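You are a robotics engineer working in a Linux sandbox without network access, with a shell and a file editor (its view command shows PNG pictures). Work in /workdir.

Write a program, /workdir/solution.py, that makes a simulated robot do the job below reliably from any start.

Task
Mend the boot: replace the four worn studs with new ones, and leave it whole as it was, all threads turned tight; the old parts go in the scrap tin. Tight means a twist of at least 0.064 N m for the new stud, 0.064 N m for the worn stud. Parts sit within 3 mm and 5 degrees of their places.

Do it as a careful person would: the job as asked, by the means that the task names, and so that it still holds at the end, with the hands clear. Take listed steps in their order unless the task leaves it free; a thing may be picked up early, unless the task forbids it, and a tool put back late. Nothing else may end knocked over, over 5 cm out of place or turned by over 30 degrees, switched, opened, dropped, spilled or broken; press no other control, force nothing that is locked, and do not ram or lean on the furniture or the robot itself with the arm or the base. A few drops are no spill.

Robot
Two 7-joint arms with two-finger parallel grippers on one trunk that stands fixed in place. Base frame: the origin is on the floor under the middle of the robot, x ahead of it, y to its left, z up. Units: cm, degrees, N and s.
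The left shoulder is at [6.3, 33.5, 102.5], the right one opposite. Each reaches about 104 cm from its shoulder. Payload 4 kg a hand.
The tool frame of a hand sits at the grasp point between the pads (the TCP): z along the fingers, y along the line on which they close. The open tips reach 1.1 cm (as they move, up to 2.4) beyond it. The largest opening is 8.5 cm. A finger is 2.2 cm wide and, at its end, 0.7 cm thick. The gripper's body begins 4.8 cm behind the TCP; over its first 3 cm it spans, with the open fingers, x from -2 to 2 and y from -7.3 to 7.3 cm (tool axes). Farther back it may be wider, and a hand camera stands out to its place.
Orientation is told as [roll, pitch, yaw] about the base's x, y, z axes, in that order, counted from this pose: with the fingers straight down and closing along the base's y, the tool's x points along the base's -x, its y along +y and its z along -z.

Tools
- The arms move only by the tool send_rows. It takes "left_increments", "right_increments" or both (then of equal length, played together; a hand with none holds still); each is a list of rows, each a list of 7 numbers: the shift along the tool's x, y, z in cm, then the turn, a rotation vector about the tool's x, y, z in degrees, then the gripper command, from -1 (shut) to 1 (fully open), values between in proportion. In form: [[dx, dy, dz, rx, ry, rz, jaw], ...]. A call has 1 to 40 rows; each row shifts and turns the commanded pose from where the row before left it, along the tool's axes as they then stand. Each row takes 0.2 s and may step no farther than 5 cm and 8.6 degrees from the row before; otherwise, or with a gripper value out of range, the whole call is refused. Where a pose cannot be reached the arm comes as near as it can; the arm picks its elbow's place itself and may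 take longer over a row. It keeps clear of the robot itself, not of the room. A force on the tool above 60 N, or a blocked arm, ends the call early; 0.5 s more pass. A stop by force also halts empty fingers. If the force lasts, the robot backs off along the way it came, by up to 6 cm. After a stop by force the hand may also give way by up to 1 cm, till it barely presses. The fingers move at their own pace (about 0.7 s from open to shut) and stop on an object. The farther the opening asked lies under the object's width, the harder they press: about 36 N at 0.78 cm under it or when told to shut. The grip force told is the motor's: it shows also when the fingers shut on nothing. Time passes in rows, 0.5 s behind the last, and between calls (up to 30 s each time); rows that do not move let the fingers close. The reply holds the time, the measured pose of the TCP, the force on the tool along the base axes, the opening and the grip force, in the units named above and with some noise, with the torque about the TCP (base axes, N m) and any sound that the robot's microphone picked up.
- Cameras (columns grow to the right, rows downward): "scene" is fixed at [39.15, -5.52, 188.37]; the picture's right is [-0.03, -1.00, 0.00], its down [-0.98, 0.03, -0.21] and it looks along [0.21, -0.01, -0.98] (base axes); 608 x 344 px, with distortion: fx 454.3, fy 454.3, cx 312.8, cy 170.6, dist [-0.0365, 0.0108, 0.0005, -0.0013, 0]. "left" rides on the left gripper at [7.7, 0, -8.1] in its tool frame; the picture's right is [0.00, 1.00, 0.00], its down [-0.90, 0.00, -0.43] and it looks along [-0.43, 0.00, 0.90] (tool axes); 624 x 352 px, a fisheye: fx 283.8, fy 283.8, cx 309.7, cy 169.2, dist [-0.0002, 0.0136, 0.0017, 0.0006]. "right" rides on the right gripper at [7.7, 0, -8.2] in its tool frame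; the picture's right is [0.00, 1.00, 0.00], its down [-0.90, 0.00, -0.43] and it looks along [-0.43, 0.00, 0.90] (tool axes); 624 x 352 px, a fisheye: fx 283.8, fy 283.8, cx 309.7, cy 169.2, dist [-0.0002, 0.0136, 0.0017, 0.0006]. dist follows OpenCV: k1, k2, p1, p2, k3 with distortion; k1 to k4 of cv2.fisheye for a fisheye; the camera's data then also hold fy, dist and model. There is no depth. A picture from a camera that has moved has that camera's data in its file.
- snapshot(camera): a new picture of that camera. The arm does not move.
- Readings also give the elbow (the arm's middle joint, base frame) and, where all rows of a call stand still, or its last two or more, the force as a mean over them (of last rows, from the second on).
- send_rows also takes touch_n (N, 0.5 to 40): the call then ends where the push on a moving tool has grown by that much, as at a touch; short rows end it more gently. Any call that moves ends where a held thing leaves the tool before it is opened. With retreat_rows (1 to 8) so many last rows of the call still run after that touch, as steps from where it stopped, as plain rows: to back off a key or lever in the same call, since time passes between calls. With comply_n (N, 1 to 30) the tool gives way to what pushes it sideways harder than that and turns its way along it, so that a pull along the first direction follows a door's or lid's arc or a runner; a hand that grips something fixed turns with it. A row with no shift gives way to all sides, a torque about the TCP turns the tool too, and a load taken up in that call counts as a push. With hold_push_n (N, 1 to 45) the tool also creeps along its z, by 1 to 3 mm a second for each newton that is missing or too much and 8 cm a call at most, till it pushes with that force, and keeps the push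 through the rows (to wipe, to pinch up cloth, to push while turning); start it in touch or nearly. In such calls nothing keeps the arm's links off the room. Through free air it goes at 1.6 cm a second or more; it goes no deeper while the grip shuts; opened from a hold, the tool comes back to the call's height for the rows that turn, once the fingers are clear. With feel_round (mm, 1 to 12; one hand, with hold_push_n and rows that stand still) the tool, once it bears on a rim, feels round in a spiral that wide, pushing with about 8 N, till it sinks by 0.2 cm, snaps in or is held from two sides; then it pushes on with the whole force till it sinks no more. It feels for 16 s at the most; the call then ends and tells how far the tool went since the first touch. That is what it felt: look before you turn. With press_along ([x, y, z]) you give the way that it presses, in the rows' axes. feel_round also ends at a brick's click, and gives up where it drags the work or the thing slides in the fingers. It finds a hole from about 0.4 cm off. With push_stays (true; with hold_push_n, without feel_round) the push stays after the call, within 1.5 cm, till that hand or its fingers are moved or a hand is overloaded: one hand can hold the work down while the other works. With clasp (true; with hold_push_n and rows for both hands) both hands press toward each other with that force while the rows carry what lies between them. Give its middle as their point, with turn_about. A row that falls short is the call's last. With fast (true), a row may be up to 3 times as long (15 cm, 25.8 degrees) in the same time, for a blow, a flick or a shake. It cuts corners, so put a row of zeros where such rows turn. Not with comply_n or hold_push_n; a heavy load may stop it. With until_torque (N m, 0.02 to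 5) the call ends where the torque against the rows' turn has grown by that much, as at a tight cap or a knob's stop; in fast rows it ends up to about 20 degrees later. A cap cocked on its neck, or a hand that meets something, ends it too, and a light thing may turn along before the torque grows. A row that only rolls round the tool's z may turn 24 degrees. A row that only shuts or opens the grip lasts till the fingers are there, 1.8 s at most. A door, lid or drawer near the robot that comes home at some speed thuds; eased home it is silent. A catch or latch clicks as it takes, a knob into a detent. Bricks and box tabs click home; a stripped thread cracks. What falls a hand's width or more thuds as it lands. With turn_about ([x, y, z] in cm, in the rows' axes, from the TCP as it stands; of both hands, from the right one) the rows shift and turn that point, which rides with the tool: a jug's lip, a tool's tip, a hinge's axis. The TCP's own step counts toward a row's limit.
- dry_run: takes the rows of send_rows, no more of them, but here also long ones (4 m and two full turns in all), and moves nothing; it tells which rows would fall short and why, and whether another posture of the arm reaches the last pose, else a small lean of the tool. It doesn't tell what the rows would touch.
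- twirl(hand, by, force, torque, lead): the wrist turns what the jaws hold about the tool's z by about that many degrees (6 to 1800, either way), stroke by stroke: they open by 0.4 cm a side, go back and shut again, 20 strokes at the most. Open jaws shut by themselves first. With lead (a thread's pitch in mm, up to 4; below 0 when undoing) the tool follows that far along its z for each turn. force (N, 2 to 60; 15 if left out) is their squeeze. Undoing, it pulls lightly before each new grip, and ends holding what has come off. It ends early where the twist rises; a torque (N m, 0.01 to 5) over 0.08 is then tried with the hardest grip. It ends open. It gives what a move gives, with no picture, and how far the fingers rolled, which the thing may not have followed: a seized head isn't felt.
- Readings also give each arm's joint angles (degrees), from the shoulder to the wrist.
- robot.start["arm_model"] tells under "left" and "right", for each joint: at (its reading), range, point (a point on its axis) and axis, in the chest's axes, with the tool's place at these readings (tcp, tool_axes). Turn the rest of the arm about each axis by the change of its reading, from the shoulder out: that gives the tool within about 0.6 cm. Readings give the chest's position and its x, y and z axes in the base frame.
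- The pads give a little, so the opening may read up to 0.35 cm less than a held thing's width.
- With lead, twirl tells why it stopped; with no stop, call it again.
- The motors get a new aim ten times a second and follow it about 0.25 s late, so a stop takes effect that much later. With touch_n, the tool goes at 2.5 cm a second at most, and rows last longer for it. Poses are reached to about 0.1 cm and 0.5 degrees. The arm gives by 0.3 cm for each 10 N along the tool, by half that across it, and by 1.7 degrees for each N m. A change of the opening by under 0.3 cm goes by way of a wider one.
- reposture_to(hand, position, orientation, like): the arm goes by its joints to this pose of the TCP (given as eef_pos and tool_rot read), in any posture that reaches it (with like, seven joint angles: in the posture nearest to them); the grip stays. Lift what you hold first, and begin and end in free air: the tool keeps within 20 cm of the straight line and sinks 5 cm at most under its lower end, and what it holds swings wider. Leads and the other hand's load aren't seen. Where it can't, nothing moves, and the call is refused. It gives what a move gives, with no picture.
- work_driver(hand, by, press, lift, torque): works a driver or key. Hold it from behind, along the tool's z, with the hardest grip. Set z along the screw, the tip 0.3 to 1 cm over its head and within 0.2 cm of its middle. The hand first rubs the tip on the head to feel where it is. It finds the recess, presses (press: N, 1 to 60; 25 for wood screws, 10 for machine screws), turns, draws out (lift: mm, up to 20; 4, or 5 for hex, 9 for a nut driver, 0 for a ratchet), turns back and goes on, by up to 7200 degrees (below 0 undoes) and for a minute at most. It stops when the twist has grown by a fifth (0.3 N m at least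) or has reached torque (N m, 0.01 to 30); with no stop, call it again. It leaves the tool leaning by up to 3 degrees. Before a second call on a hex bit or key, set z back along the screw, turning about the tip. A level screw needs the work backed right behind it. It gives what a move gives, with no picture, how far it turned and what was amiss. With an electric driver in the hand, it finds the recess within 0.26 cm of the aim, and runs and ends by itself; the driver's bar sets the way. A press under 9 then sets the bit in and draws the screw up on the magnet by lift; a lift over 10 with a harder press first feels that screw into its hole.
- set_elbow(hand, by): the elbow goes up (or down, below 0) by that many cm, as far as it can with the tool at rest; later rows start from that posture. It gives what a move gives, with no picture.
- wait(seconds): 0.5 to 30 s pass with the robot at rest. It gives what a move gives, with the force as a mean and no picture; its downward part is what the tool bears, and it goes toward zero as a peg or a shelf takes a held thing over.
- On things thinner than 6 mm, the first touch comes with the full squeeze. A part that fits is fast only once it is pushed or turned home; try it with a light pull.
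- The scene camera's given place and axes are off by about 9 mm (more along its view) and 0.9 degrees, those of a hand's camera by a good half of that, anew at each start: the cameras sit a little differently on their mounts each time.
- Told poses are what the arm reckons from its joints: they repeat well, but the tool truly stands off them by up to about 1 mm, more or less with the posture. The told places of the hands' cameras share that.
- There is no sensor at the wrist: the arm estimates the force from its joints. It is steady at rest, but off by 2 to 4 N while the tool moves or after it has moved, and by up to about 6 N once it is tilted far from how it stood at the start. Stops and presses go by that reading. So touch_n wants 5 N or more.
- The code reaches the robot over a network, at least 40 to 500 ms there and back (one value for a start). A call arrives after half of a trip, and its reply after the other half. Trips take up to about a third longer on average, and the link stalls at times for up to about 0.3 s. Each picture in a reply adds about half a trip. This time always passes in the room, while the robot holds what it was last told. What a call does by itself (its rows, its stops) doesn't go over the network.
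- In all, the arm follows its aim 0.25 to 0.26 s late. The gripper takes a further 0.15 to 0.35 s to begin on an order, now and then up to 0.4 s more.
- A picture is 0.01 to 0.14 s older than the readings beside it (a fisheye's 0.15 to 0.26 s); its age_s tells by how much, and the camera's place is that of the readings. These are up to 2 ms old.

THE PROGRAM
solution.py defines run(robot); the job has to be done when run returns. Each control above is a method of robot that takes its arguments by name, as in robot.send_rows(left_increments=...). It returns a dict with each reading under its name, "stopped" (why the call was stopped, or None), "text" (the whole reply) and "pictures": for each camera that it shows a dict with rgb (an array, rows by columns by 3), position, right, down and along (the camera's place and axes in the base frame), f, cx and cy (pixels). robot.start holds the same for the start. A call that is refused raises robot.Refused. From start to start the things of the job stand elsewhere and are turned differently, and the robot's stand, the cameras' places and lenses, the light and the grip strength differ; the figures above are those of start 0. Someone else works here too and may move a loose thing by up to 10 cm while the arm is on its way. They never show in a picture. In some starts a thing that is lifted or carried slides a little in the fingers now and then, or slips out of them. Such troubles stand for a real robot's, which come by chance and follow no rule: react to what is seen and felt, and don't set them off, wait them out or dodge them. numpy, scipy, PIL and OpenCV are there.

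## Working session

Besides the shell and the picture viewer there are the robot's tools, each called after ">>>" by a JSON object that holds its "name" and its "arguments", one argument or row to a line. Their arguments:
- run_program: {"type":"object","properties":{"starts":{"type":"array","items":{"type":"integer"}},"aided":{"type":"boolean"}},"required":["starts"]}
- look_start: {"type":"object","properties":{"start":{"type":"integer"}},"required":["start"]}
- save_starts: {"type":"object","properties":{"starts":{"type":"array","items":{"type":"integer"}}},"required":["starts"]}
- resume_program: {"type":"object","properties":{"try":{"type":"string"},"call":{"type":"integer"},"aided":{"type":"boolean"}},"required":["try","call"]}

Start 0 reads:
clock: 0.0
left_eef_pos: [34.88, 14.14, 118.65]
left_tool_rot: [0.0, 0.0, 0.0]
left_contact_force: [0.0, 0.0, 0.0]
left_ft_torque: [0.0, 0.0, 0.0]
left_gripper_width: 8.52
left_gripper_force: 0.0
left_joint angles: [28.9, 4.9, -4.6, 75.7, 0.4, 99.4, 146.6]
left_elbow: [9.3, 31.79, 144.41]
right_eef_pos: [41.29, -20.32, 116.34]
right_tool_rot: [0.0, -0.1, 0.0]
right_contact_force: [0.0, 0.0, 0.0]
right_ft_torque: [0.0, 0.0, 0.0]
right_gripper_width: 8.52
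right_gripper_force: 0.2
right_joint angles: [-16.4, 13.0, -47.8, 74.5, 9.7, 96.6, 150.4]
right_elbow: [14.4, -36.31, 143.58]
chest position: [0.01, 0.01, 102.47]
chest axes: [[1.0, -0.0002, 0.0], [0.0002, 1.0, 0.0], [0.0, 0.0, 1.0]]
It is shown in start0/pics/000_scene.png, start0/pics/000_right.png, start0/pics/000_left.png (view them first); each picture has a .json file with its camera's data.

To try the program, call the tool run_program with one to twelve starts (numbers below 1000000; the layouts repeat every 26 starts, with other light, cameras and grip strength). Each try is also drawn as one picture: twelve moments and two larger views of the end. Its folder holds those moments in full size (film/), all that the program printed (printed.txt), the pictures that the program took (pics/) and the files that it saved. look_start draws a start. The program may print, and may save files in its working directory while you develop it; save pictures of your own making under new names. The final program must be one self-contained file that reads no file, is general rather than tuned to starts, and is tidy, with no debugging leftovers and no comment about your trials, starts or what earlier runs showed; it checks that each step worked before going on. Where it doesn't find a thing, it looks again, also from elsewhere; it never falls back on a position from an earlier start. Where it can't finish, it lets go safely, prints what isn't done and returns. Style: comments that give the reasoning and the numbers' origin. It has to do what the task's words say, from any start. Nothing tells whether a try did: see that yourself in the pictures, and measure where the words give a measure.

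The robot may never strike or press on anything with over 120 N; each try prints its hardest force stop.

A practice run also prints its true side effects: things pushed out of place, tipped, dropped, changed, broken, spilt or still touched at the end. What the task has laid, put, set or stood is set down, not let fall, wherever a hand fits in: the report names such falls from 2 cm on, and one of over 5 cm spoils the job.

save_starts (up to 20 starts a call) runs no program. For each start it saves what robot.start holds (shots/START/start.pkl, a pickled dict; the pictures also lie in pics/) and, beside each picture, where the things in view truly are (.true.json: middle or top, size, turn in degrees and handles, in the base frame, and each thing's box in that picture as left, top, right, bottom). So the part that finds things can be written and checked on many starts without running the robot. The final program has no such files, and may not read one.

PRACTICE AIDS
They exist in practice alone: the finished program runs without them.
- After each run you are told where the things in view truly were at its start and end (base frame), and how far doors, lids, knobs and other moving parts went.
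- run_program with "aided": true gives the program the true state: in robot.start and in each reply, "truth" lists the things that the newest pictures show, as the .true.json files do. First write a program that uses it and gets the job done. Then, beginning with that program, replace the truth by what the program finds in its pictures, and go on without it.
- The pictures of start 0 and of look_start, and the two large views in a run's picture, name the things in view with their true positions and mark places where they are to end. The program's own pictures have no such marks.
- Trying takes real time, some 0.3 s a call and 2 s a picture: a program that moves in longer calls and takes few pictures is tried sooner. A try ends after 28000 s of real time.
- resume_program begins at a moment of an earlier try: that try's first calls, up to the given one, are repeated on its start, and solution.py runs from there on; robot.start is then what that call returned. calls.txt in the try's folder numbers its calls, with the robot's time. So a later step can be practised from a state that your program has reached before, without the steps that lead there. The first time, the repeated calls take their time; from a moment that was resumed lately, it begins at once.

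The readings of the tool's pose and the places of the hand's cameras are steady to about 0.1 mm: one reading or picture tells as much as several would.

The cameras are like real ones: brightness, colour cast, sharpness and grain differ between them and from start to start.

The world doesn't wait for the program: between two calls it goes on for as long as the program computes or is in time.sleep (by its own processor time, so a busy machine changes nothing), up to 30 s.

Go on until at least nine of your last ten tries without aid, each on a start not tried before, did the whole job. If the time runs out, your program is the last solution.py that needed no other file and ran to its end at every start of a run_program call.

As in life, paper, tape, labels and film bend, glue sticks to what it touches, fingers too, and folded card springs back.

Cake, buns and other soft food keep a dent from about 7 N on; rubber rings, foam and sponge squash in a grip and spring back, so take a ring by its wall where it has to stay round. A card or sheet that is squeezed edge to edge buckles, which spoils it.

```bash
cd /workdir; ls -laR . | head -50; cat start0/pics/*.json; nproc; python3 -c "import cv2, scipy, numpy; print(cv2.__version__, scipy.__version__, numpy.__version__)"
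```

```text
.:
total 16
drwxr-xr-x  4 agent agent 4096 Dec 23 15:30 .
drwxr-xr-x 22 root  root  4096 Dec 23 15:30 ..
drwxr-xr-x  2 agent agent 4096 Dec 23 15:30 pics
drwxr-xr-x  3 agent agent 4096 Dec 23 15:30 start0

./pics:
total 8
drwxr-xr-x 2 agent agent 4096 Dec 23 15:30 .
drwxr-xr-x 4 agent agent 4096 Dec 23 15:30 ..

./start0:
total 12
drwxr-xr-x 3 agent agent 4096 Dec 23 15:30 .
drwxr-xr-x 4 agent agent 4096 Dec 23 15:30 ..
drwxr-xr-x 2 agent agent 4096 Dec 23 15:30 pics

./start0/pics:
total 976
drwxr-xr-x 2 agent agent   4096 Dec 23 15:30 .
drwxr-xr-x 3 agent agent   4096 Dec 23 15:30 ..
-rw-r--r-- 1 agent agent    269 Jan  1  1970 000_left.json
-rw-r--r-- 1 agent agent 327095 Jan  1  1970 000_left.png
-rw-r--r-- 1 agent agent    271 Jan  1  1970 000_right.json
-rw-r--r-- 1 agent agent 319792 Jan  1  1970 000_right.png
-rw-r--r-- 1 agent agent    274 Jan  1  1970 000_scene.json
-rw-r--r-- 1 agent agent 324330 Jan  1  1970 000_scene.png
{"position": [27.15, 14.18, 126.76], "right": [-0.0014, 1.0, -0.0008], "down": [0.9029, 0.0016, 0.4297], "along": [0.4297, -0.0001, -0.9029], "f": 283.8, "cx": 309.7, "cy": 169.2, "fy": 283.8, "dist": [-0.0002, 0.0136, 0.0017, 0.0006], "model": "fisheye", "age_s": 0.2}{"position": [33.72, -20.29, 124.51], "right": [-0.0007, 1.0, -0.0009], "down": [0.9027, 0.001, 0.4302], "along": [0.4302, -0.0005, -0.9027], "f": 283.8, "cx": 309.7, "cy": 169.2, "fy": 283.8, "dist": [-0.0002, 0.0136, 0.0017, 0.0006], "model": "fisheye", "age_s": 0.235}{"position": [39.15, -5.52, 188.37], "right": [-0.0304, -0.9995, 0.0], "down": [-0.9772, 0.0297, -0.21], "along": [0.2099, -0.0064, -0.9777], "f": 454.3, "cx": 312.8, "cy": 170.6, "fy": 454.3, "dist": [-0.0365, 0.0108, 0.0005, -0.0013, 0], "model": "radial", "age_s": 0.069}2
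4.12.0 1.16.1 2.3.5
```

View /workdir/start0/pics/000_scene.png

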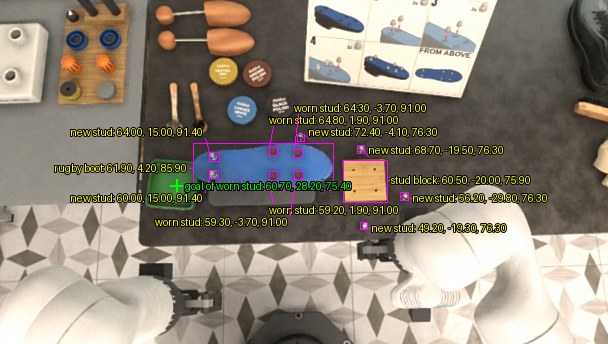

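View /workdir/start0/pics/000_right.png

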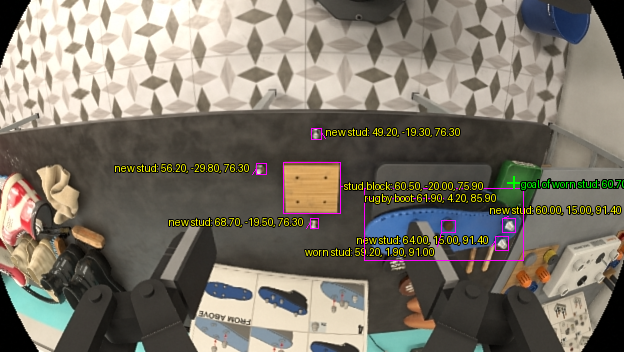

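View /workdir/start0/pics/000_left.png

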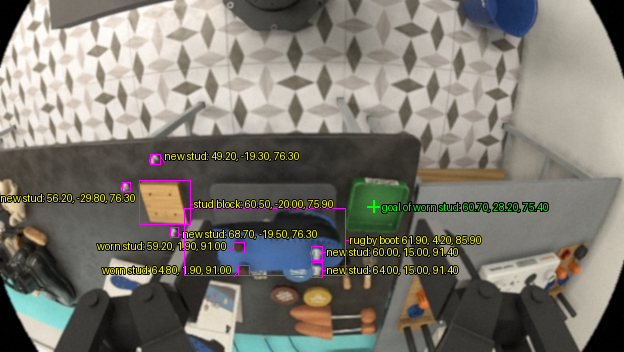

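>>> {"name": "save_starts", "arguments": {
  "starts": [0,1,2,3,4,5,6,7,8,9,10,11,12,13,14,15,16,17,18,19]
}}

```text
shots/0: start.pkl, pics/000_scene.true.json, pics/000_right.true.json, pics/000_left.true.json
shots/1: start.pkl, pics/000_scene.true.json, pics/000_right.true.json, pics/000_left.true.json
shots/2: start.pkl, pics/000_scene.true.json, pics/000_right.true.json, pics/000_left.true.json
shots/3: start.pkl, pics/000_scene.true.json, pics/000_right.true.json, pics/000_left.true.json
shots/4: start.pkl, pics/000_scene.true.json, pics/000_right.true.json, pics/000_left.true.json
shots/5: start.pkl, pics/000_scene.true.json, pics/000_right.true.json, pics/000_left.true.json
shots/6: start.pkl, pics/000_scene.true.json, pics/000_right.true.json, pics/000_left.true.json
shots/7: start.pkl, pics/000_scene.true.json, pics/000_right.true.json, pics/000_left.true.json
shots/8: start.pkl, pics/000_scene.true.json, pics/000_right.true.json, pics/000_left.true.json
shots/9: start.pkl, pics/000_scene.true.json, pics/000_right.true.json, pics/000_left.true.json
shots/10: start.pkl, pics/000_scene.true.json, pics/000_right.true.json, pics/000_left.true.json
shots/11: start.pkl, pics/000_scene.true.json, pics/000_right.true.json, pics/000_left.true.json
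shots/12: start.pkl, pics/000_scene.true.json, pics/000_right.true.json, pics/000_left.true.json
shots/13: start.pkl, pics/000_scene.true.json, pics/000_right.true.json, pics/000_left.true.json
shots/14: start.pkl, pics/000_scene.true.json, pics/000_right.true.json, pics/000_left.true.json
shots/15: start.pkl, pics/000_scene.true.json, pics/000_right.true.json, pics/000_left.true.json
shots/16: start.pkl, pics/000_scene.true.json, pics/000_right.true.json, pics/000_left.true.json
shots/17: start.pkl, pics/000_scene.true.json, pics/000_right.true.json, pics/000_left.true.json
shots/18: start.pkl, pics/000_scene.true.json, pics/000_right.true.json, pics/000_left.true.json
shots/19: start.pkl, pics/000_scene.true.json, pics/000_right.true.json, pics/000_left.true.json
```

>>> {"name": "look_start", "arguments": {
  "start": 1
}}

```text
clock: 0.0
left_eef_pos: [44.93, 9.71, 108.24]
left_tool_rot: [0.0, 0.0, 0.1]
left_contact_force: [0.0, 0.0, 0.0]
left_ft_torque: [0.0, 0.0, 0.0]
left_gripper_width: 8.52
left_gripper_force: 0.1
left_joint angles: [15.9, 21.3, -22.6, 75.1, 8.0, 85.2, 142.1]
left_elbow: [20.61, 29.41, 141.8]
right_eef_pos: [39.32, -23.8, 116.4]
right_tool_rot: [0.0, 0.0, 0.0]
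right_contact_force: [0.0, 0.0, 0.0]
right_ft_torque: [0.0, 0.0, 0.0]
right_gripper_width: 8.52
right_gripper_force: 0.0
right_joint angles: [-42.1, 15.8, -77.0, 78.7, 15.4, 97.4, 147.7]
right_elbow: [13.29, -41.01, 143.11]
chest position: [0.02, 0.02, 102.48]
chest axes: [[1.0, 0.0, 0.0], [0.0, 1.0, 0.0], [0.0, 0.0, 1.0]]
pictures: runs/002_start1/pics/000_scene.png, runs/002_start1/pics/000_right.png, runs/002_start1/pics/000_left.png
```

```bash
cd /workdir; ls -R shots/0; cat shots/0/pics/000_scene.true.json; echo; python3 -c "
import pickle
d=pickle.load(open('shots/0/start.pkl','rb'))
for k,v in d.items():
    if k=='pictures':
        for c,p in v.items(): print(c,{kk:(vv if kk!='rgb' else vv.shape) for kk,vv in p.items()})
    else: print(k,repr(v))
"
```

```text
shots/0:
pics
start.pkl

shots/0/pics:
000_left.json
000_left.png
000_left.true.json
000_right.json
000_right.png
000_right.true.json
000_scene.json
000_scene.png
000_scene.true.json
{"time_s": 0.0, "things": [{"name": "new stud", "centre": [56.2, -29.8, 76.3], "size": [1.8, 1.8, 2.6], "yaw": 22.0, "tilt": 0, "foot_top_z": [75.0, 77.6], "box": [400, 192, 408, 200]}, {"name": "new stud", "centre": [72.4, -4.1, 76.3], "size": [1.8, 1.8, 2.6], "yaw": 47.0, "tilt": 0, "foot_top_z": [75.0, 77.6], "box": [297, 134, 304, 141]}, {"name": "new stud", "centre": [68.7, -19.5, 76.3], "size": [1.8, 1.8, 2.6], "yaw": -29.0, "tilt": 0, "foot_top_z": [75.0, 77.6], "box": [357, 145, 364, 153]}, {"name": "new stud", "centre": [49.2, -19.3, 76.3], "size": [1.8, 1.8, 2.6], "yaw": -147.0, "tilt": 0, "foot_top_z": [75.0, 77.6], "box": [360, 222, 367, 229]}, {"name": "new stud", "centre": [60.0, 15.0, 91.4], "size": [1.8, 1.8, 2.6], "yaw": -90.0, "tilt": 0, "foot_top_z": [90.0, 92.7], "box": [209, 170, 218, 178]}, {"name": "new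 stud", "centre": [64.0, 15.0, 91.4], "size": [1.8, 1.8, 2.6], "yaw": -90.0, "tilt": 0, "foot_top_z": [90.0, 92.7], "box": [209, 152, 219, 161]}, {"name": "worn stud", "centre": [59.2, 1.9, 91.0], "size": [1.8, 1.8, 1.7], "yaw": -90.0, "tilt": 0, "foot_top_z": [90.1, 91.8], "box": [269, 171, 277, 180]}, {"name": "worn stud", "centre": [64.8, 1.9, 91.0], "size": [1.8, 1.8, 1.7], "yaw": -90.0, "tilt": 0, "foot_top_z": [90.1, 91.8], "box": [269, 147, 277, 155]}, {"name": "worn stud", "centre": [59.3, -3.7, 91.0], "size": [1.8, 1.8, 1.7], "yaw": -90.0, "tilt": 0, "foot_top_z": [90.2, 91.8], "box": [294, 171, 303, 179]}, {"name": "worn stud", "centre": [64.3, -3.7, 91.0], "size": [1.8, 1.8, 1.7], "yaw": -90.0, "tilt": 0, "foot_top_z": [90.2, 91.8], "box": [294, 149, 302, 157]}, {"name": "scrap tin", "top": [60.7, 28.2, 75.4], "size": [11.4, 11.4], "yaw": -96.0}, {"name": "rugby boot", "centre": [61.9, 4.2, 85.9], "size": [31.2, 10.0, 9.4], "yaw": -90.0, "tilt": 0, "foot_top_z": [81.1, 90.7], "box": [193, 143, 333, 190]}, {"name": "stud block", "centre": [60.5, -20.0, 75.9], "size": [10.4, 10.4, 1.8], "yaw": -90.0, "tilt": 0, "foot_top_z": [75.0, 76.8], "box": [343, 160, 387, 202]}]}
stopped None
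text 'clock: 0.0\nleft_eef_pos: [34.88, 14.14, 118.65]\nleft_tool_rot: [0.0, 0.0, 0.0]\nleft_contact_force: [0.0, 0.0, 0.0]\nleft_ft_torque: [0.0, 0.0, 0.0]\nleft_gripper_width: 8.52\nleft_gripper_force: 0.0\nleft_joint angles: [28.9, 4.9, -4.6, 75.7, 0.4, 99.4, 146.6]\nleft_elbow: [9.3, 31.79, 144.41]\nright_eef_pos: [41.29, -20.32, 116.34]\nright_tool_rot: [0.0, -0.1, 0.0]\nright_contact_force: [0.0, 0.0, 0.0]\nright_ft_torque: [0.0, 0.0, 0.0]\nright_gripper_width: 8.52\nright_gripper_force: 0.2\nright_joint angles: [-16.4, 13.0, -47.8, 74.5, 9.7, 96.6, 150.4]\nright_elbow: [14.4, -36.31, 143.58]\nchest position: [0.01, 0.01, 102.47]\nchest axes: [[1.0, -0.0002, 0.0], [0.0002, 1.0, 0.0], [0.0, 0.0, 1.0]]'
clock 0.0
left_eef_pos [34.88, 14.14, 118.65]
left_tool_rot [0.0, 0.0, 0.0]
left_contact_force [0.0, 0.0, 0.0]
left_ft_torque [0.0, 0.0, 0.0]
left_gripper_width 8.52
left_gripper_force 0.0
left_joint angles [28.9, 4.9, -4.6, 75.7, 0.4, 99.4, 146.6]
left_elbow [9.3, 31.79, 144.41]
right_eef_pos [41.29, -20.32, 116.34]
right_tool_rot [0.0, -0.1, 0.0]
right_contact_force [0.0, 0.0, 0.0]
right_ft_torque [0.0, 0.0, 0.0]
right_gripper_width 8.52
right_gripper_force 0.2
right_joint angles [-16.4, 13.0, -47.8, 74.5, 9.7, 96.6, 150.4]
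right_elbow [14.4, -36.31, 143.58]
chest position [0.01, 0.01, 102.47]
chest axes [[1.0, -0.0002, 0.0], [0.0002, 1.0, 0.0], [0.0, 0.0, 1.0]]
scene {'position': array([ 39.15,  -5.52, 188.37]), 'right': array([-0.0304, -0.9995,  0.    ]), 'down': array([-0.9772,  0.0297, -0.21  ]), 'along': array([ 0.2099, -0.0064, -0.9777]), 'f': 454.3, 'cx': 312.8, 'cy': 170.6, 'fy': 454.3, 'dist': array([-0.0365,  0.0108,  0.0005, -0.0013,  0.    ]), 'model': 'radial', 'age_s': 0.069, 'rgb': (344, 608, 3)}
right {'position': array([ 33.72, -20.29, 124.51]), 'right': array([-7.e-04,  1.e+00, -9.e-04]), 'down': array([0.9027, 0.001 , 0.4302]), 'along': array([ 4.302e-01, -5.000e-04, -9.027e-01]), 'f': 283.8, 'cx': 309.7, 'cy': 169.2, 'fy': 283.8, 'dist': array([-0.0002,  0.0136,  0.0017,  0.0006]), 'model': 'fisheye', 'age_s': 0.235, 'rgb': (352, 624, 3)}
left {'position': array([ 27.15,  14.18, 126.76]), 'right': array([-1.4e-03,  1.0e+00, -8.0e-04]), 'down': array([0.9029, 0.0016, 0.4297]), 'along': array([ 4.297e-01, -1.000e-04, -9.029e-01]), 'f': 283.8, 'cx': 309.7, 'cy': 169.2, 'fy': 283.8, 'dist': array([-0.0002,  0.0136,  0.0017,  0.0006]), 'model': 'fisheye', 'age_s': 0.2, 'rgb': (352, 624, 3)}
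arm_model {'left': {'at': [28.89, 4.86, -4.56, 75.68, 0.38, 99.44, 146.61], 'range': [[-175.0, 175.0], [-126.0, 126.0], [-175.0, 175.0], [2.0, 145.0], [-175.0, 175.0], [-117.0, 117.0], [-175.0, 175.0]], 'point': [[6.0, 33.0, -12.84], [6.26, 33.47, 0.0], [8.13, 33.17, 20.96], [9.34, 31.77, 41.93], [26.16, 19.93, 45.36], [34.87, 14.17, 47.11], [34.87, 14.15, 30.36]], 'axis': [[0.0, 0.0, -1.0], [0.4831, 0.8756, 0.0], [0.0742, -0.0409, 0.9964], [0.551, 0.8345, -0.0067], [0.8237, -0.5426, 0.1645], [0.5501, 0.8351, -0.0001], [0.0003, -0.0004, -1.0]], 'slides': [False, False, False, False, False, False, False], 'tcp': [34.87, 14.15, 16.16], 'tool_axes': [[-1.0, -0.0004, -0.0003], [-0.0004, 1.0, -0.0004], [0.0003, -0.0004, -1.0]]}, 'right': {'at': [-16.36, 13.02, -47.78, 74.48, 9.72, 96.56, 150.41], 'range': [[-175.0, 175.0], [-126.0, 126.0], [-175.0, 175.0], [2.0, 145.0], [-175.0, 175.0], [-117.0, 117.0], [-175.0, 175.0]], 'point': [[6.0, -33.0, -12.84], [5.85, -33.52, 0.0], [10.22, -35.46, 20.5], [14.45, -36.26, 41.1], [32.14, -25.5, 43.6], [41.28, -20.3, 44.82], [41.29, -20.29, 28.07]], 'axis': [[0.0, 0.0, 1.0], [0.2817, 0.9595, 0.0], [-0.2162, 0.0635, -0.9743], [-0.503, 0.848, 0.1669], [-0.8641, -0.49, -0.1148], [-0.4932, 0.8699, -0.0009], [-0.0009, 0.0005, 1.0]], 'slides': [False, False, False, False, False, False, False], 'tcp': [41.3, -20.3, 13.87], 'tool_axes': [[-1.0, 0.0006, -0.0009], [0.0006, 1.0, -0.0005], [0.0009, -0.0005, -1.0]]}}
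```

View /workdir/runs/002_start1/pics/000_scene.png

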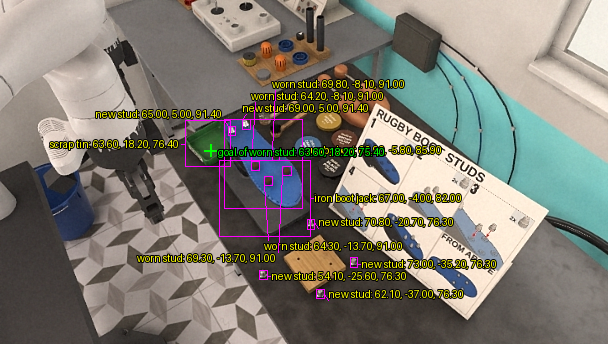

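```bash
cd /workdir; mkdir -p view; cat > montage.py <<'E'
import pickle,numpy as np,cv2,sys
for cam in ['scene','left','right']:
  for part in range(2):
    ims=[]
    for s in range(part*10,part*10+10):
        d=pickle.load(open(f'shots/{s}/start.pkl','rb'))
        im=d['pictures'][cam]['rgb'][:,:,::-1].copy()
        im=cv2.resize(im,(608,344))
        cv2.putText(im,str(s),(5,25),0,0.8,(0,0,255),2)
        ims.append(im)
    ims+= [np.zeros_like(ims[0])]*2
    cv2.imwrite(f'view/m_{cam}_{part}.png',np.vstack([np.hstack(ims[i*3:i*3+3]) for i in range(4)]))
E
python3 montage.py
python3 - <<'E'
import json,pickle
for s in range(20):
    d=pickle.load(open(f'/workdir/shots/{s}/start.pkl','rb'))
    print('==',s,d['left_eef_pos'],d['right_eef_pos'],d['chest position'],[ (c,p['rgb'].shape,p['f'],p['model'], p['position'].tolist()) for c,p in d['pictures'].items()])
    seen={}
    for c in ['scene','left','right']:
        for t in json.load(open(f'/workdir/shots/{s}/pics/000_{c}.true.json'))['things']:
            seen[(t['name'],tuple(t.get('centre',t.get('top'))))]=t
    print('  '+'; '.join(f"{k[0]} {list(k[1])} y{t['yaw']} t{t.get('tilt')}" + (f" {t['size']}" if 'stud' not in k[0][-5:] else '') for k,t in sorted(seen.items())))
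E
```

```text
== 0 [34.88, 14.14, 118.65] [41.29, -20.32, 116.34] [0.01, 0.01, 102.47] [('scene', (344, 608, 3), 454.3, 'radial', [39.15, -5.52, 188.37]), ('right', (352, 624, 3), 283.8, 'fisheye', [33.72, -20.29, 124.51]), ('left', (352, 624, 3), 283.8, 'fisheye', [27.15, 14.18, 126.76])]
  new stud [49.2, -19.3, 76.3] y-147.0 t0; new stud [56.2, -29.8, 76.3] y22.0 t0; new stud [60.0, 15.0, 91.4] y-90.0 t0; new stud [64.0, 15.0, 91.4] y-90.0 t0; new stud [68.7, -19.5, 76.3] y-29.0 t0; new stud [72.4, -4.1, 76.3] y47.0 t0; rugby boot [61.9, 4.2, 85.9] y-90.0 t0 [31.2, 10.0, 9.4]; scrap tin [60.7, 28.2, 75.4] y-96.0 tNone [11.4, 11.4]; stud block [60.5, -20.0, 75.9] y-90.0 t0 [10.4, 10.4, 1.8]; worn stud [59.2, 1.9, 91.0] y-90.0 t0; worn stud [59.3, -3.7, 91.0] y-90.0 t0; worn stud [64.3, -3.7, 91.0] y-90.0 t0; worn stud [64.8, 1.9, 91.0] y-90.0 t0
== 1 [44.93, 9.71, 108.24] [39.32, -23.8, 116.4] [0.02, 0.02, 102.48] [('scene', (344, 608, 3), 438.7, 'radial', [37.61, -70.58, 168.52]), ('right', (352, 624, 3), 283.8, 'fisheye', [31.59, -23.67, 124.63]), ('left', (352, 624, 3), 283.8, 'fisheye', [37.22, 9.62, 116.35])]
  iron boot jack [67.0, -4.0, 82.0] y-90.0 t0 [27.0, 14.0, 14.1]; new stud [54.1, -25.6, 76.3] y-85.0 t0; new stud [62.1, -37.0, 76.3] y100.0 t0; new stud [65.0, 5.0, 91.4] y-90.0 t0; new stud [69.0, 5.0, 91.4] y-90.0 t0; new stud [70.8, -20.7, 76.3] y120.0 t0; new stud [73.0, -35.2, 76.3] y2.0 t0; rugby boot [66.9, -5.8, 85.9] y-90.0 t0 [31.2, 10.0, 9.4]; scrap tin [63.6, 18.2, 75.4] y-84.0 tNone [11.4, 11.4]; scrap tin [63.6, 18.2, 76.4] y-84.0 t0 [12.0, 12.0, 2.8]; worn stud [64.2, -8.1, 91.0] y-90.0 t0; worn stud [64.3, -13.7, 91.0] y-90.0 t0; worn stud [69.3, -13.7, 91.0] y-90.0 t0; worn stud [69.8, -8.1, 91.0] y-90.0 t0
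== 2 [42.96, 16.47, 110.3] [42.33, -18.1, 112.19] [-0.01, 0.0, 102.47] [('scene', (344, 608, 3), 454.3, 'radial', [34.64, -25.87, 184.36]), ('right', (352, 624, 3), 283.8, 'fisheye', [34.76, -18.12, 120.41]), ('left', (352, 624, 3), 283.8, 'fisheye', [35.22, 16.52, 118.36])]
  iron boot jack [67.0, 1.0, 82.0] y-90.0 t0 [27.0, 14.0, 14.1]; new stud [53.6, -24.3, 76.3] y104.0 t0; new stud [56.9, -33.9, 76.3] y76.0 t0; new stud [58.9, -15.3, 76.3] y-168.0 t0; new stud [65.0, 10.0, 91.4] y-90.0 t0; new stud [69.0, 10.0, 91.4] y-90.0 t0; new stud [72.1, -18.1, 76.3] y-59.0 t0; rugby boot [66.9, -0.8, 85.9] y-90.0 t0 [31.2, 10.0, 9.4]; scrap tin [67.7, 23.0, 75.4] y-91.0 tNone [11.4, 11.4]; scrap tin [67.7, 23.0, 76.4] y-91.0 t0 [12.0, 12.0, 2.8]; stud block [65.5, -25.0, 75.9] y-90.0 t0 [10.4, 10.4, 1.8]; worn stud [64.2, -3.1, 91.0] y-90.0 t0; worn stud [64.3, -8.7, 91.0] y-90.0 t0; worn stud [69.3, -8.7, 91.0] y-90.0 t0; worn stud [69.8, -3.1, 91.0] y-90.0 t0
== 3 [44.44, 11.79, 111.15] [34.76, -30.09, 116.4] [0.01, -0.02, 102.47] [('scene', (344, 608, 3), 454.3, 'radial', [32.14, -14.91, 188.53]), ('right', (352, 624, 3), 283.8, 'fisheye', [27.08, -30.01, 124.59]), ('left', (352, 624, 3), 283.8, 'fisheye', [36.73, 11.75, 119.29])]
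  iron boot jack [67.0, -9.0, 82.0] y-90.0 t0 [27.0, 14.0, 14.1]; new stud [61.0, -46.9, 76.3] y-86.0 t0; new stud [65.0, 0.0, 91.4] y-90.0 t0; new stud [69.0, 0.0, 91.4] y-90.0 t0; new stud [74.7, -26.6, 76.3] y111.0 t0; new stud [77.7, -35.3, 76.3] y62.0 t0; new stud [77.7, -18.1, 76.3] y47.0 t0; rugby boot [66.9, -10.8, 85.9] y-90.0 t0 [31.2, 10.0, 9.4]; scrap tin [64.8, 14.3, 75.4] y-90.0 tNone [11.4, 11.4]; scrap tin [64.8, 14.3, 76.4] y-90.0 t0 [12.0, 12.0, 2.8]; worn stud [64.2, -13.1, 91.0] y-90.0 t0; worn stud [64.3, -18.7, 91.0] y-90.0 t0; worn stud [69.3, -18.7, 91.0] y-90.0 t0; worn stud [69.8, -13.1, 91.0] y-90.0 t0
== 4 [36.22, 10.0, 115.43] [37.46, -26.7, 119.29] [0.0, -0.01, 102.45] [('scene', (344, 608, 3), 454.3, 'radial', [43.04, -74.09, 178.07]), ('right', (352, 624, 3), 283.8, 'fisheye', [29.8, -26.62, 127.47]), ('left', (352, 624, 3), 283.8, 'fisheye', [28.53, 10.01, 123.58])]
  new stud [54.9, -7.0, 76.3] y-117.0 t0; new stud [56.3, -37.0, 76.3] y41.0 t0; new stud [57.1, -32.6, 76.3] y110.0 t0; new stud [65.0, 0.0, 91.4] y-90.0 t0; new stud [69.0, 0.0, 91.4] y-90.0 t0; new stud [75.6, -38.6, 76.3] y61.0 t0; scrap tin [67.3, 14.2, 75.4] y-90.0 tNone [11.4, 11.4]; worn stud [64.2, -13.1, 91.0] y-90.0 t0; worn stud [64.3, -18.7, 91.0] y-90.0 t0; worn stud [69.3, -18.7, 91.0] y-90.0 t0; worn stud [69.8, -13.1, 91.0] y-90.0 t0
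== 5 [39.61, 23.37, 116.77] [43.7, -14.28, 111.87] [-0.01, -0.01, 102.48] [('scene', (344, 608, 3), 454.3, 'radial', [15.86, -87.85, 123.68]), ('right', (352, 624, 3), 283.8, 'fisheye', [35.99, -14.37, 120.04]), ('left', (352, 624, 3), 283.8, 'fisheye', [31.93, 23.43, 124.88])]
  iron boot jack [57.0, 11.0, 82.0] y-90.0 t0 [27.0, 14.0, 14.1]; new stud [46.7, 14.5, 76.3] y131.0 t0; new stud [53.7, -27.3, 76.3] y85.0 t0; new stud [55.0, 20.0, 91.4] y-90.0 t0; new stud [59.0, 20.0, 91.4] y-90.0 t0; new stud [61.0, -6.2, 76.3] y-4.0 t0; new stud [69.4, -5.1, 76.3] y-127.0 t0; rugby boot [56.9, 9.2, 85.9] y-90.0 t0 [31.2, 10.0, 9.4]; scrap tin [55.0, 32.3, 75.4] y-92.0 tNone [11.4, 11.4]; scrap tin [55.0, 32.3, 76.4] y-92.0 t0 [12.0, 12.0, 2.8]; stud block [55.5, -15.0, 75.9] y-90.0 t0 [10.4, 10.4, 1.8]; worn stud [54.2, 6.9, 91.0] y-90.0 t0; worn stud [54.3, 1.3, 91.0] y-90.0 t0; worn stud [59.3, 1.3, 91.0] y-90.0 t0; worn stud [59.8, 6.9, 91.0] y-90.0 t0
== 6 [42.59, 17.21, 113.86] [41.64, -19.46, 111.87] [-0.01, -0.0, 102.48] [('scene', (344, 608, 3), 454.3, 'radial', [29.47, -52.99, 169.13]), ('right', (352, 624, 3), 283.8, 'fisheye', [34.08, -19.49, 120.06]), ('left', (352, 624, 3), 283.8, 'fisheye', [34.87, 17.26, 122.0])]
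  iron boot jack [62.0, 1.0, 82.0] y-90.0 t0 [27.0, 14.0, 14.1]; new stud [50.0, -20.1, 76.3] y-96.0 t0; new stud [60.0, 10.0, 91.4] y-90.0 t0; new stud [64.0, 10.0, 91.4] y-90.0 t0; new stud [67.3, -36.5, 76.3] y48.0 t0; new stud [70.3, -31.2, 76.3] y-72.0 t0; new stud [73.6, -19.0, 76.3] y40.0 t0; rugby boot [61.9, -0.8, 85.9] y-90.0 t0 [31.2, 10.0, 9.4]; scrap tin [60.5, 24.2, 75.4] y-89.0 tNone [11.4, 11.4]; scrap tin [60.5, 24.2, 76.4] y-89.0 t0 [12.0, 12.0, 2.8]; stud block [60.5, -25.0, 75.9] y-90.0 t0 [10.4, 10.4, 1.8]; worn stud [59.2, -3.1, 91.0] y-90.0 t0; worn stud [59.3, -8.7, 91.0] y-90.0 t0; worn stud [64.3, -8.7, 91.0] y-90.0 t0; worn stud [64.8, -3.1, 91.0] y-90.0 t0
== 7 [34.85, 41.64, 116.54] [37.56, 1.08, 112.68] [-0.01, -0.02, 102.48] [('scene', (344, 608, 3), 454.3, 'radial', [50.06, -25.34, 168.69]), ('right', (352, 624, 3), 283.8, 'fisheye', [29.86, 0.99, 120.87]), ('left', (352, 624, 3), 283.8, 'fisheye', [27.21, 41.66, 124.66])]
  iron boot jack [36.1, 51.6, 82.0] y-45.0 t0 [27.0, 14.0, 14.1]; new stud [27.6, 45.7, 76.3] y-170.0 t0; new stud [28.3, 56.6, 91.4] y-45.0 t0; new stud [31.1, 59.4, 91.4] y-45.0 t0; new stud [45.2, 27.4, 76.3] y-143.0 t0; new stud [50.8, 52.4, 76.3] y-82.0 t0; new stud [61.0, 44.3, 76.3] y13.0 t0; rugby boot [37.3, 50.3, 85.9] y-45.0 t0 [31.2, 10.0, 9.4]; scrap tin [18.4, 65.2, 75.4] y-49.0 tNone [11.4, 11.4]; worn stud [37.0, 46.7, 91.0] y-45.0 t0; worn stud [40.9, 50.7, 91.0] y-45.0 t0; worn stud [41.0, 42.9, 91.0] y-45.0 t0; worn stud [44.5, 46.4, 91.0] y-45.0 t0
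== 8 [45.27, 7.95, 111.97] [31.81, -20.11, 119.98] [0.02, -0.0, 102.47] [('scene', (344, 608, 3), 454.3, 'radial', [29.51, -62.67, 174.06]), ('right', (352, 624, 3), 283.8, 'fisheye', [24.19, -20.17, 128.19]), ('left', (352, 624, 3), 283.8, 'fisheye', [37.49, 8.0, 120.04])]
  iron boot jack [67.0, -4.0, 82.0] y-90.0 t0 [27.0, 14.0, 14.1]; new stud [53.3, -13.8, 76.3] y-142.0 t0; new stud [65.0, 5.0, 91.4] y-90.0 t0; new stud [69.0, 5.0, 91.4] y-90.0 t0; new stud [72.4, -20.6, 76.3] y57.0 t0; new stud [77.0, -36.5, 76.3] y-45.0 t0; new stud [78.1, -25.6, 76.3] y-154.0 t0; rugby boot [66.9, -5.8, 85.9] y-90.0 t0 [31.2, 10.0, 9.4]; scrap tin [67.3, 18.6, 75.4] y-84.0 tNone [11.4, 11.4]; scrap tin [67.3, 18.6, 76.4] y-84.0 t0 [12.0, 12.0, 2.8]; worn stud [64.2, -8.1, 91.0] y-90.0 t0; worn stud [64.3, -13.7, 91.0] y-90.0 t0; worn stud [69.3, -13.7, 91.0] y-90.0 t0; worn stud [69.8, -8.1, 91.0] y-90.0 t0
== 9 [36.72, 8.06, 119.26] [38.75, -24.65, 116.89] [-0.01, 0.0, 102.49] [('scene', (344, 608, 3), 454.3, 'radial', [12.42, -96.04, 128.89]), ('right', (352, 624, 3), 283.8, 'fisheye', [31.01, -24.77, 125.09]), ('left', (352, 624, 3), 283.8, 'fisheye', [29.08, 8.09, 127.4])]
  new stud [50.2, -28.9, 76.3] y-171.0 t0; new stud [51.2, -35.4, 76.3] y-81.0 t0; new stud [52.6, -21.9, 76.3] y-2.0 t0; new stud [60.0, 5.0, 91.4] y-90.0 t0; new stud [64.0, 5.0, 91.4] y-90.0 t0; new stud [69.0, -34.8, 76.3] y154.0 t0; rugby boot [61.9, -5.8, 85.9] y-90.0 t0 [31.2, 10.0, 9.4]; scrap tin [57.9, 18.6, 75.4] y-84.0 tNone [11.4, 11.4]; worn stud [59.2, -8.1, 91.0] y-90.0 t0; worn stud [59.3, -13.7, 91.0] y-90.0 t0; worn stud [64.3, -13.7, 91.0] y-90.0 t0; worn stud [64.8, -8.1, 91.0] y-90.0 t0
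== 10 [41.11, 20.54, 113.32] [33.72, -16.63, 118.44] [-0.01, 0.01, 102.49] [('scene', (344, 608, 3), 452.6, 'radial', [33.84, -56.66, 168.69]), ('right', (352, 624, 3), 283.8, 'fisheye', [26.15, -16.76, 126.43]), ('left', (352, 624, 3), 283.8, 'fisheye', [33.43, 20.55, 121.44])]
  iron boot jack [62.0, 6.0, 82.0] y-90.0 t0 [27.0, 14.0, 14.1]; new stud [48.6, -13.7, 76.3] y164.0 t0; new stud [57.2, -13.0, 76.3] y153.0 t0; new stud [60.0, 15.0, 91.4] y-90.0 t0; new stud [64.0, 15.0, 91.4] y-90.0 t0; new stud [68.7, -10.2, 76.3] y-39.0 t0; new stud [70.2, -14.2, 76.3] y121.0 t0; rugby boot [61.9, 4.2, 85.9] y-90.0 t0 [31.2, 10.0, 9.4]; scrap tin [61.1, 27.6, 75.4] y-87.0 tNone [11.4, 11.4]; scrap tin [61.1, 27.6, 76.4] y-87.0 t0 [12.0, 12.0, 2.8]; worn stud [59.2, 1.9, 91.0] y-90.0 t0; worn stud [59.3, -3.7, 91.0] y-90.0 t0; worn stud [64.3, -3.7, 91.0] y-90.0 t0; worn stud [64.8, 1.9, 91.0] y-90.0 t0
== 11 [32.71, 18.53, 119.35] [43.6, -14.61, 113.84] [0.0, 0.01, 102.48] [('scene', (344, 608, 3), 454.3, 'radial', [19.96, 44.17, 172.11]), ('right', (352, 624, 3), 283.8, 'fisheye', [36.01, -14.57, 122.05]), ('left', (352, 624, 3), 283.8, 'fisheye', [24.98, 18.55, 127.47])]
  new stud [51.4, -7.3, 76.3] y120.0 t0; new stud [60.0, 20.0, 91.4] y-90.0 t0; new stud [64.0, 20.0, 91.4] y-90.0 t0; new stud [70.5, -15.1, 76.3] y-43.0 t0; new stud [71.3, -20.6, 76.3] y6.0 t0; new stud [71.6, -5.7, 76.3] y-68.0 t0; rugby boot [61.9, 9.2, 85.9] y-90.0 t0 [31.2, 10.0, 9.4]; scrap tin [64.0, 33.7, 75.4] y-88.0 tNone [11.4, 11.4]; stud block [60.5, -15.0, 75.9] y-90.0 t0 [10.4, 10.4, 1.8]; worn stud [59.2, 6.9, 91.0] y-90.0 t0; worn stud [59.3, 1.3, 91.0] y-90.0 t0; worn stud [64.3, 1.3, 91.0] y-90.0 t0; worn stud [64.8, 6.9, 91.0] y-90.0 t0
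== 12 [44.83, 10.12, 108.22] [34.71, -30.2, 117.14] [-0.01, -0.01, 102.47] [('scene', (344, 608, 3), 437.4, 'radial', [21.43, -93.31, 143.41]), ('right', (352, 624, 3), 283.8, 'fisheye', [26.91, -30.21, 125.32]), ('left', (352, 624, 3), 283.8, 'fisheye', [37.21, 10.11, 116.36])]
  iron boot jack [62.0, -9.0, 82.0] y-90.0 t0 [27.0, 14.0, 14.1]; new stud [48.7, -29.2, 76.3] y29.0 t0; new stud [51.2, -36.6, 76.3] y40.0 t0; new stud [60.0, 0.0, 91.4] y-90.0 t0; new stud [64.0, 0.0, 91.4] y-90.0 t0; new stud [69.3, -44.2, 76.3] y47.0 t0; new stud [71.5, -38.9, 76.3] y69.0 t0; rugby boot [61.9, -10.8, 85.9] y-90.0 t0 [31.2, 10.0, 9.4]; scrap tin [60.1, 12.4, 75.4] y-89.0 tNone [11.4, 11.4]; scrap tin [60.1, 12.4, 76.4] y-89.0 t0 [12.0, 12.0, 2.8]; worn stud [59.2, -13.1, 91.0] y-90.0 t0; worn stud [59.3, -18.7, 91.0] y-90.0 t0; worn stud [64.3, -18.7, 91.0] y-90.0 t0; worn stud [64.8, -13.1, 91.0] y-90.0 t0
== 13 [34.73, 14.46, 119.14] [43.56, -14.62, 111.3] [0.0, 0.0, 102.47] [('scene', (344, 608, 3), 454.3, 'radial', [2.32, -71.44, 150.12]), ('right', (352, 624, 3), 283.8, 'fisheye', [35.88, -14.49, 119.5]), ('left', (352, 624, 3), 283.8, 'fisheye', [27.03, 14.44, 127.26])]
  iron boot jack [57.0, 6.0, 82.0] y-90.0 t0 [27.0, 14.0, 14.1]; new stud [44.5, 10.7, 76.3] y-28.0 t0; new stud [53.0, -30.1, 76.3] y144.0 t0; new stud [55.0, 15.0, 91.4] y-90.0 t0; new stud [58.0, -28.8, 76.3] y142.0 t0; new stud [59.0, 15.0, 91.4] y-90.0 t0; new stud [66.1, -2.1, 76.3] y-178.0 t0; rugby boot [56.9, 4.2, 85.9] y-90.0 t0 [31.2, 10.0, 9.4]; scrap tin [57.6, 27.9, 75.4] y-85.0 tNone [11.4, 11.4]; stud block [55.5, -20.0, 75.9] y-90.0 t0 [10.4, 10.4, 1.8]; worn stud [54.2, 1.9, 91.0] y-90.0 t0; worn stud [54.3, -3.7, 91.0] y-90.0 t0; worn stud [59.3, -3.7, 91.0] y-90.0 t0; worn stud [59.8,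 1.9, 91.0] y-90.0 t0
== 14 [54.07, 5.61, 108.32] [36.07, -28.42, 115.02] [-0.03, 0.0, 102.49] [('scene', (344, 608, 3), 435.9, 'radial', [27.5, -67.98, 166.55]), ('right', (352, 624, 3), 283.8, 'fisheye', [28.29, -28.48, 123.19]), ('left', (352, 624, 3), 283.8, 'fisheye', [46.42, 5.58, 116.45])]
  black polish dauber [76.2, 13.0, 76.4] y10.0 t0 [14.3, 3.6, 2.9]; canvas white lid [75.0, 1.0, 76.4] y-105.0 t0 [7.6, 7.5, 1.1]; iron boot jack [57.0, -4.0, 82.0] y-90.0 t0 [27.0, 14.0, 14.1]; new stud [48.2, -41.2, 76.3] y62.0 t0; new stud [55.0, 5.0, 91.4] y-90.0 t0; new stud [56.4, -38.3, 76.3] y-93.0 t0; new stud [58.0, -42.6, 76.3] y75.0 t0; new stud [59.0, 5.0, 91.4] y-90.0 t0; new stud [69.4, -21.6, 76.3] y-71.0 t0; rugby boot [56.9, -5.8, 85.9] y-90.0 t0 [31.2, 10.0, 9.4]; scrap tin [52.5, 19.1, 75.4] y-91.0 tNone [11.4, 11.4]; scrap tin [52.5, 19.1, 76.4] y-91.0 t0 [12.0, 12.0, 2.8]; worn stud [54.2, -8.1, 91.0] y-90.0 t0; worn stud [54.3, -13.7, 91.0] y-90.0 t0; worn stud [59.3, -13.7, 91.0] y-90.0 t0; worn stud [59.8, -8.1, 91.0] y-90.0 t0
== 15 [53.98, 6.16, 108.33] [36.78, -27.59, 119.15] [0.01, 0.01, 102.48] [('scene', (344, 608, 3), 445.1, 'radial', [15.89, -78.03, 162.26]), ('right', (352, 624, 3), 283.8, 'fisheye', [29.04, -27.67, 127.34]), ('left', (352, 624, 3), 283.8, 'fisheye', [46.33, 6.18, 116.44])]
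  black polish dauber [81.2, 13.0, 76.4] y10.0 t0 [14.3, 3.6, 2.9]; canvas white lid [80.0, 1.0, 76.4] y-105.0 t0 [7.6, 7.5, 1.1]; iron boot jack [62.0, -4.0, 82.0] y-90.0 t0 [27.0, 14.0, 14.1]; new stud [48.4, -32.8, 76.3] y-8.0 t0; new stud [50.3, 1.5, 76.3] y-116.0 t0; new stud [57.5, -42.2, 76.3] y117.0 t0; new stud [60.0, 5.0, 91.4] y-90.0 t0; new stud [64.0, 5.0, 91.4] y-90.0 t0; new stud [64.1, -41.6, 76.3] y146.0 t0; rugby boot [61.9, -5.8, 85.9] y-90.0 t0 [31.2, 10.0, 9.4]; scrap tin [55.4, 19.0, 75.4] y-91.0 tNone [11.4, 11.4]; scrap tin [55.4, 19.0, 76.4] y-91.0 t0 [12.0, 12.0, 2.8]; worn stud [59.2, -8.1, 91.0] y-90.0 t0; worn stud [59.3, -13.7, 91.0] y-90.0 t0; worn stud [64.3, -13.7, 91.0] y-90.0 t0; worn stud [64.8, -8.1, 91.0] y-90.0 t0
== 16 [43.23, 15.64, 113.02] [38.3, -25.47, 111.51] [0.0, -0.01, 102.48] [('scene', (344, 608, 3), 454.3, 'radial', [22.04, 3.89, 183.11]), ('right', (352, 624, 3), 283.8, 'fisheye', [30.63, -25.36, 119.71]), ('left', (352, 624, 3), 283.8, 'fisheye', [35.5, 15.61, 121.16])]
  iron boot jack [62.0, 1.0, 82.0] y-90.0 t0 [27.0, 14.0, 14.1]; new stud [49.6, -0.5, 76.3] y-55.0 t0; new stud [58.4, -33.2, 76.3] y-30.0 t0; new stud [60.0, 10.0, 91.4] y-90.0 t0; new stud [64.0, 10.0, 91.4] y-90.0 t0; new stud [67.5, -32.2, 76.3] y30.0 t0; new stud [71.4, -26.0, 76.3] y-28.0 t0; rugby boot [61.9, -0.8, 85.9] y-90.0 t0 [31.2, 10.0, 9.4]; scrap tin [65.3, 22.6, 75.4] y-87.0 tNone [11.4, 11.4]; scrap tin [65.3, 22.6, 76.4] y-87.0 t0 [12.0, 12.0, 2.8]; stud block [60.5, -25.0, 75.9] y-90.0 t0 [10.4, 10.4, 1.8]; worn stud [59.2, -3.1, 91.0] y-90.0 t0; worn stud [59.3, -8.7, 91.0] y-90.0 t0; worn stud [64.3, -8.7, 91.0] y-90.0 t0; worn stud [64.8, -3.1, 91.0] y-90.0 t0
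== 17 [35.38, 12.79, 119.52] [38.32, -25.49, 116.24] [-0.01, -0.0, 102.46] [('scene', (344, 608, 3), 454.3, 'radial', [43.35, -75.12, 170.71]), ('right', (352, 624, 3), 283.8, 'fisheye', [30.54, -25.48, 124.42]), ('left', (352, 624, 3), 283.8, 'fisheye', [27.85, 12.78, 127.38])]
  new stud [54.2, -14.8, 76.3] y94.0 t0; new stud [54.8, -28.3, 76.3] y-14.0 t0; new stud [65.0, 5.0, 91.4] y-90.0 t0; new stud [69.0, 5.0, 91.4] y-90.0 t0; new stud [74.5, -24.0, 76.3] y9.0 t0; new stud [74.8, -33.0, 76.3] y-55.0 t0; scrap tin [68.3, 17.8, 75.4] y-97.0 tNone [11.4, 11.4]; worn stud [64.2, -8.1, 91.0] y-90.0 t0; worn stud [64.3, -13.7, 91.0] y-90.0 t0; worn stud [69.3, -13.7, 91.0] y-90.0 t0; worn stud [69.8, -8.1, 91.0] y-90.0 t0
== 18 [45.67, 48.79, 108.25] [37.36, 4.56, 110.6] [-0.01, -0.02, 102.48] [('scene', (344, 608, 3), 431.2, 'radial', [74.98, -37.19, 151.64]), ('right', (352, 624, 3), 283.8, 'fisheye', [29.77, 4.55, 118.81]), ('left', (352, 624, 3), 283.8, 'fisheye', [37.94, 48.82, 116.37])]
  black polish lid [60.1, 54.4, 76.4] y-35.0 t0 [7.6, 7.5, 1.1]; canvas white lid [52.3, 60.8, 76.4] y-60.0 t0 [7.6, 7.5, 1.1]; canvas white tin [52.3, 60.8, 75.8] y-60.0 t0 [7.0, 7.0, 1.6]; iron boot jack [43.1, 44.5, 82.0] y-45.0 t0 [27.0, 14.0, 14.1]; new stud [35.3, 49.5, 91.4] y-45.0 t0; new stud [38.2, 52.3, 91.4] y-45.0 t0; new stud [42.8, 29.8, 76.3] y150.0 t0; new stud [55.8, 47.7, 76.3] y-142.0 t0; new stud [59.4, 43.7, 76.3] y-90.0 t0; new stud [63.4, 41.7, 76.3] y-128.0 t0; rugby boot [44.3, 43.3, 85.9] y-45.0 t0 [31.2, 10.0, 9.4]; scrap tin [28.5, 60.3, 75.4] y-48.0 tNone [11.4, 11.4]; worn stud [44.0, 39.7, 91.0] y-45.0 t0; worn stud [48.0, 43.6, 91.0] y-45.0 t0; worn stud [48.1, 35.8, 91.0] y-45.0 t0; worn stud [51.6, 39.3, 91.0] y-45.0 t0
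== 19 [44.97, 9.64, 108.31] [38.65, -24.91, 111.36] [0.0, 0.01, 102.48] [('scene', (344, 608, 3), 405.9, 'radial', [12.71, -85.01, 112.25]), ('right', (352, 624, 3), 283.8, 'fisheye', [31.04, -24.98, 119.54]), ('left', (352, 624, 3), 283.8, 'fisheye', [37.27, 9.7, 116.43])]
  iron boot jack [62.0, -4.0, 82.0] y-90.0 t0 [27.0, 14.0, 14.1]; new stud [54.1, -21.7, 76.3] y-170.0 t0; new stud [57.9, -42.7, 76.3] y137.0 t0; new stud [59.4, -37.6, 76.3] y-32.0 t0; new stud [60.0, 5.0, 91.4] y-90.0 t0; new stud [64.0, 5.0, 91.4] y-90.0 t0; new stud [73.2, -25.3, 76.3] y-139.0 t0; rugby boot [61.9, -5.8, 85.9] y-90.0 t0 [31.2, 10.0, 9.4]; scrap tin [65.2, 18.4, 75.4] y-99.0 tNone [11.4, 11.4]; scrap tin [65.2, 18.4, 76.4] y-99.0 t0 [12.0, 12.0, 2.8]; stud block [60.5, -30.0, 75.9] y-90.0 t0 [10.4, 10.4, 1.8]; worn stud [59.2, -8.1, 91.0] y-90.0 t0; worn stud [59.3, -13.7, 91.0] y-90.0 t0; worn stud [64.3, -13.7, 91.0] y-90.0 t0; worn stud [64.8, -8.1, 91.0] y-90.0 t0
```

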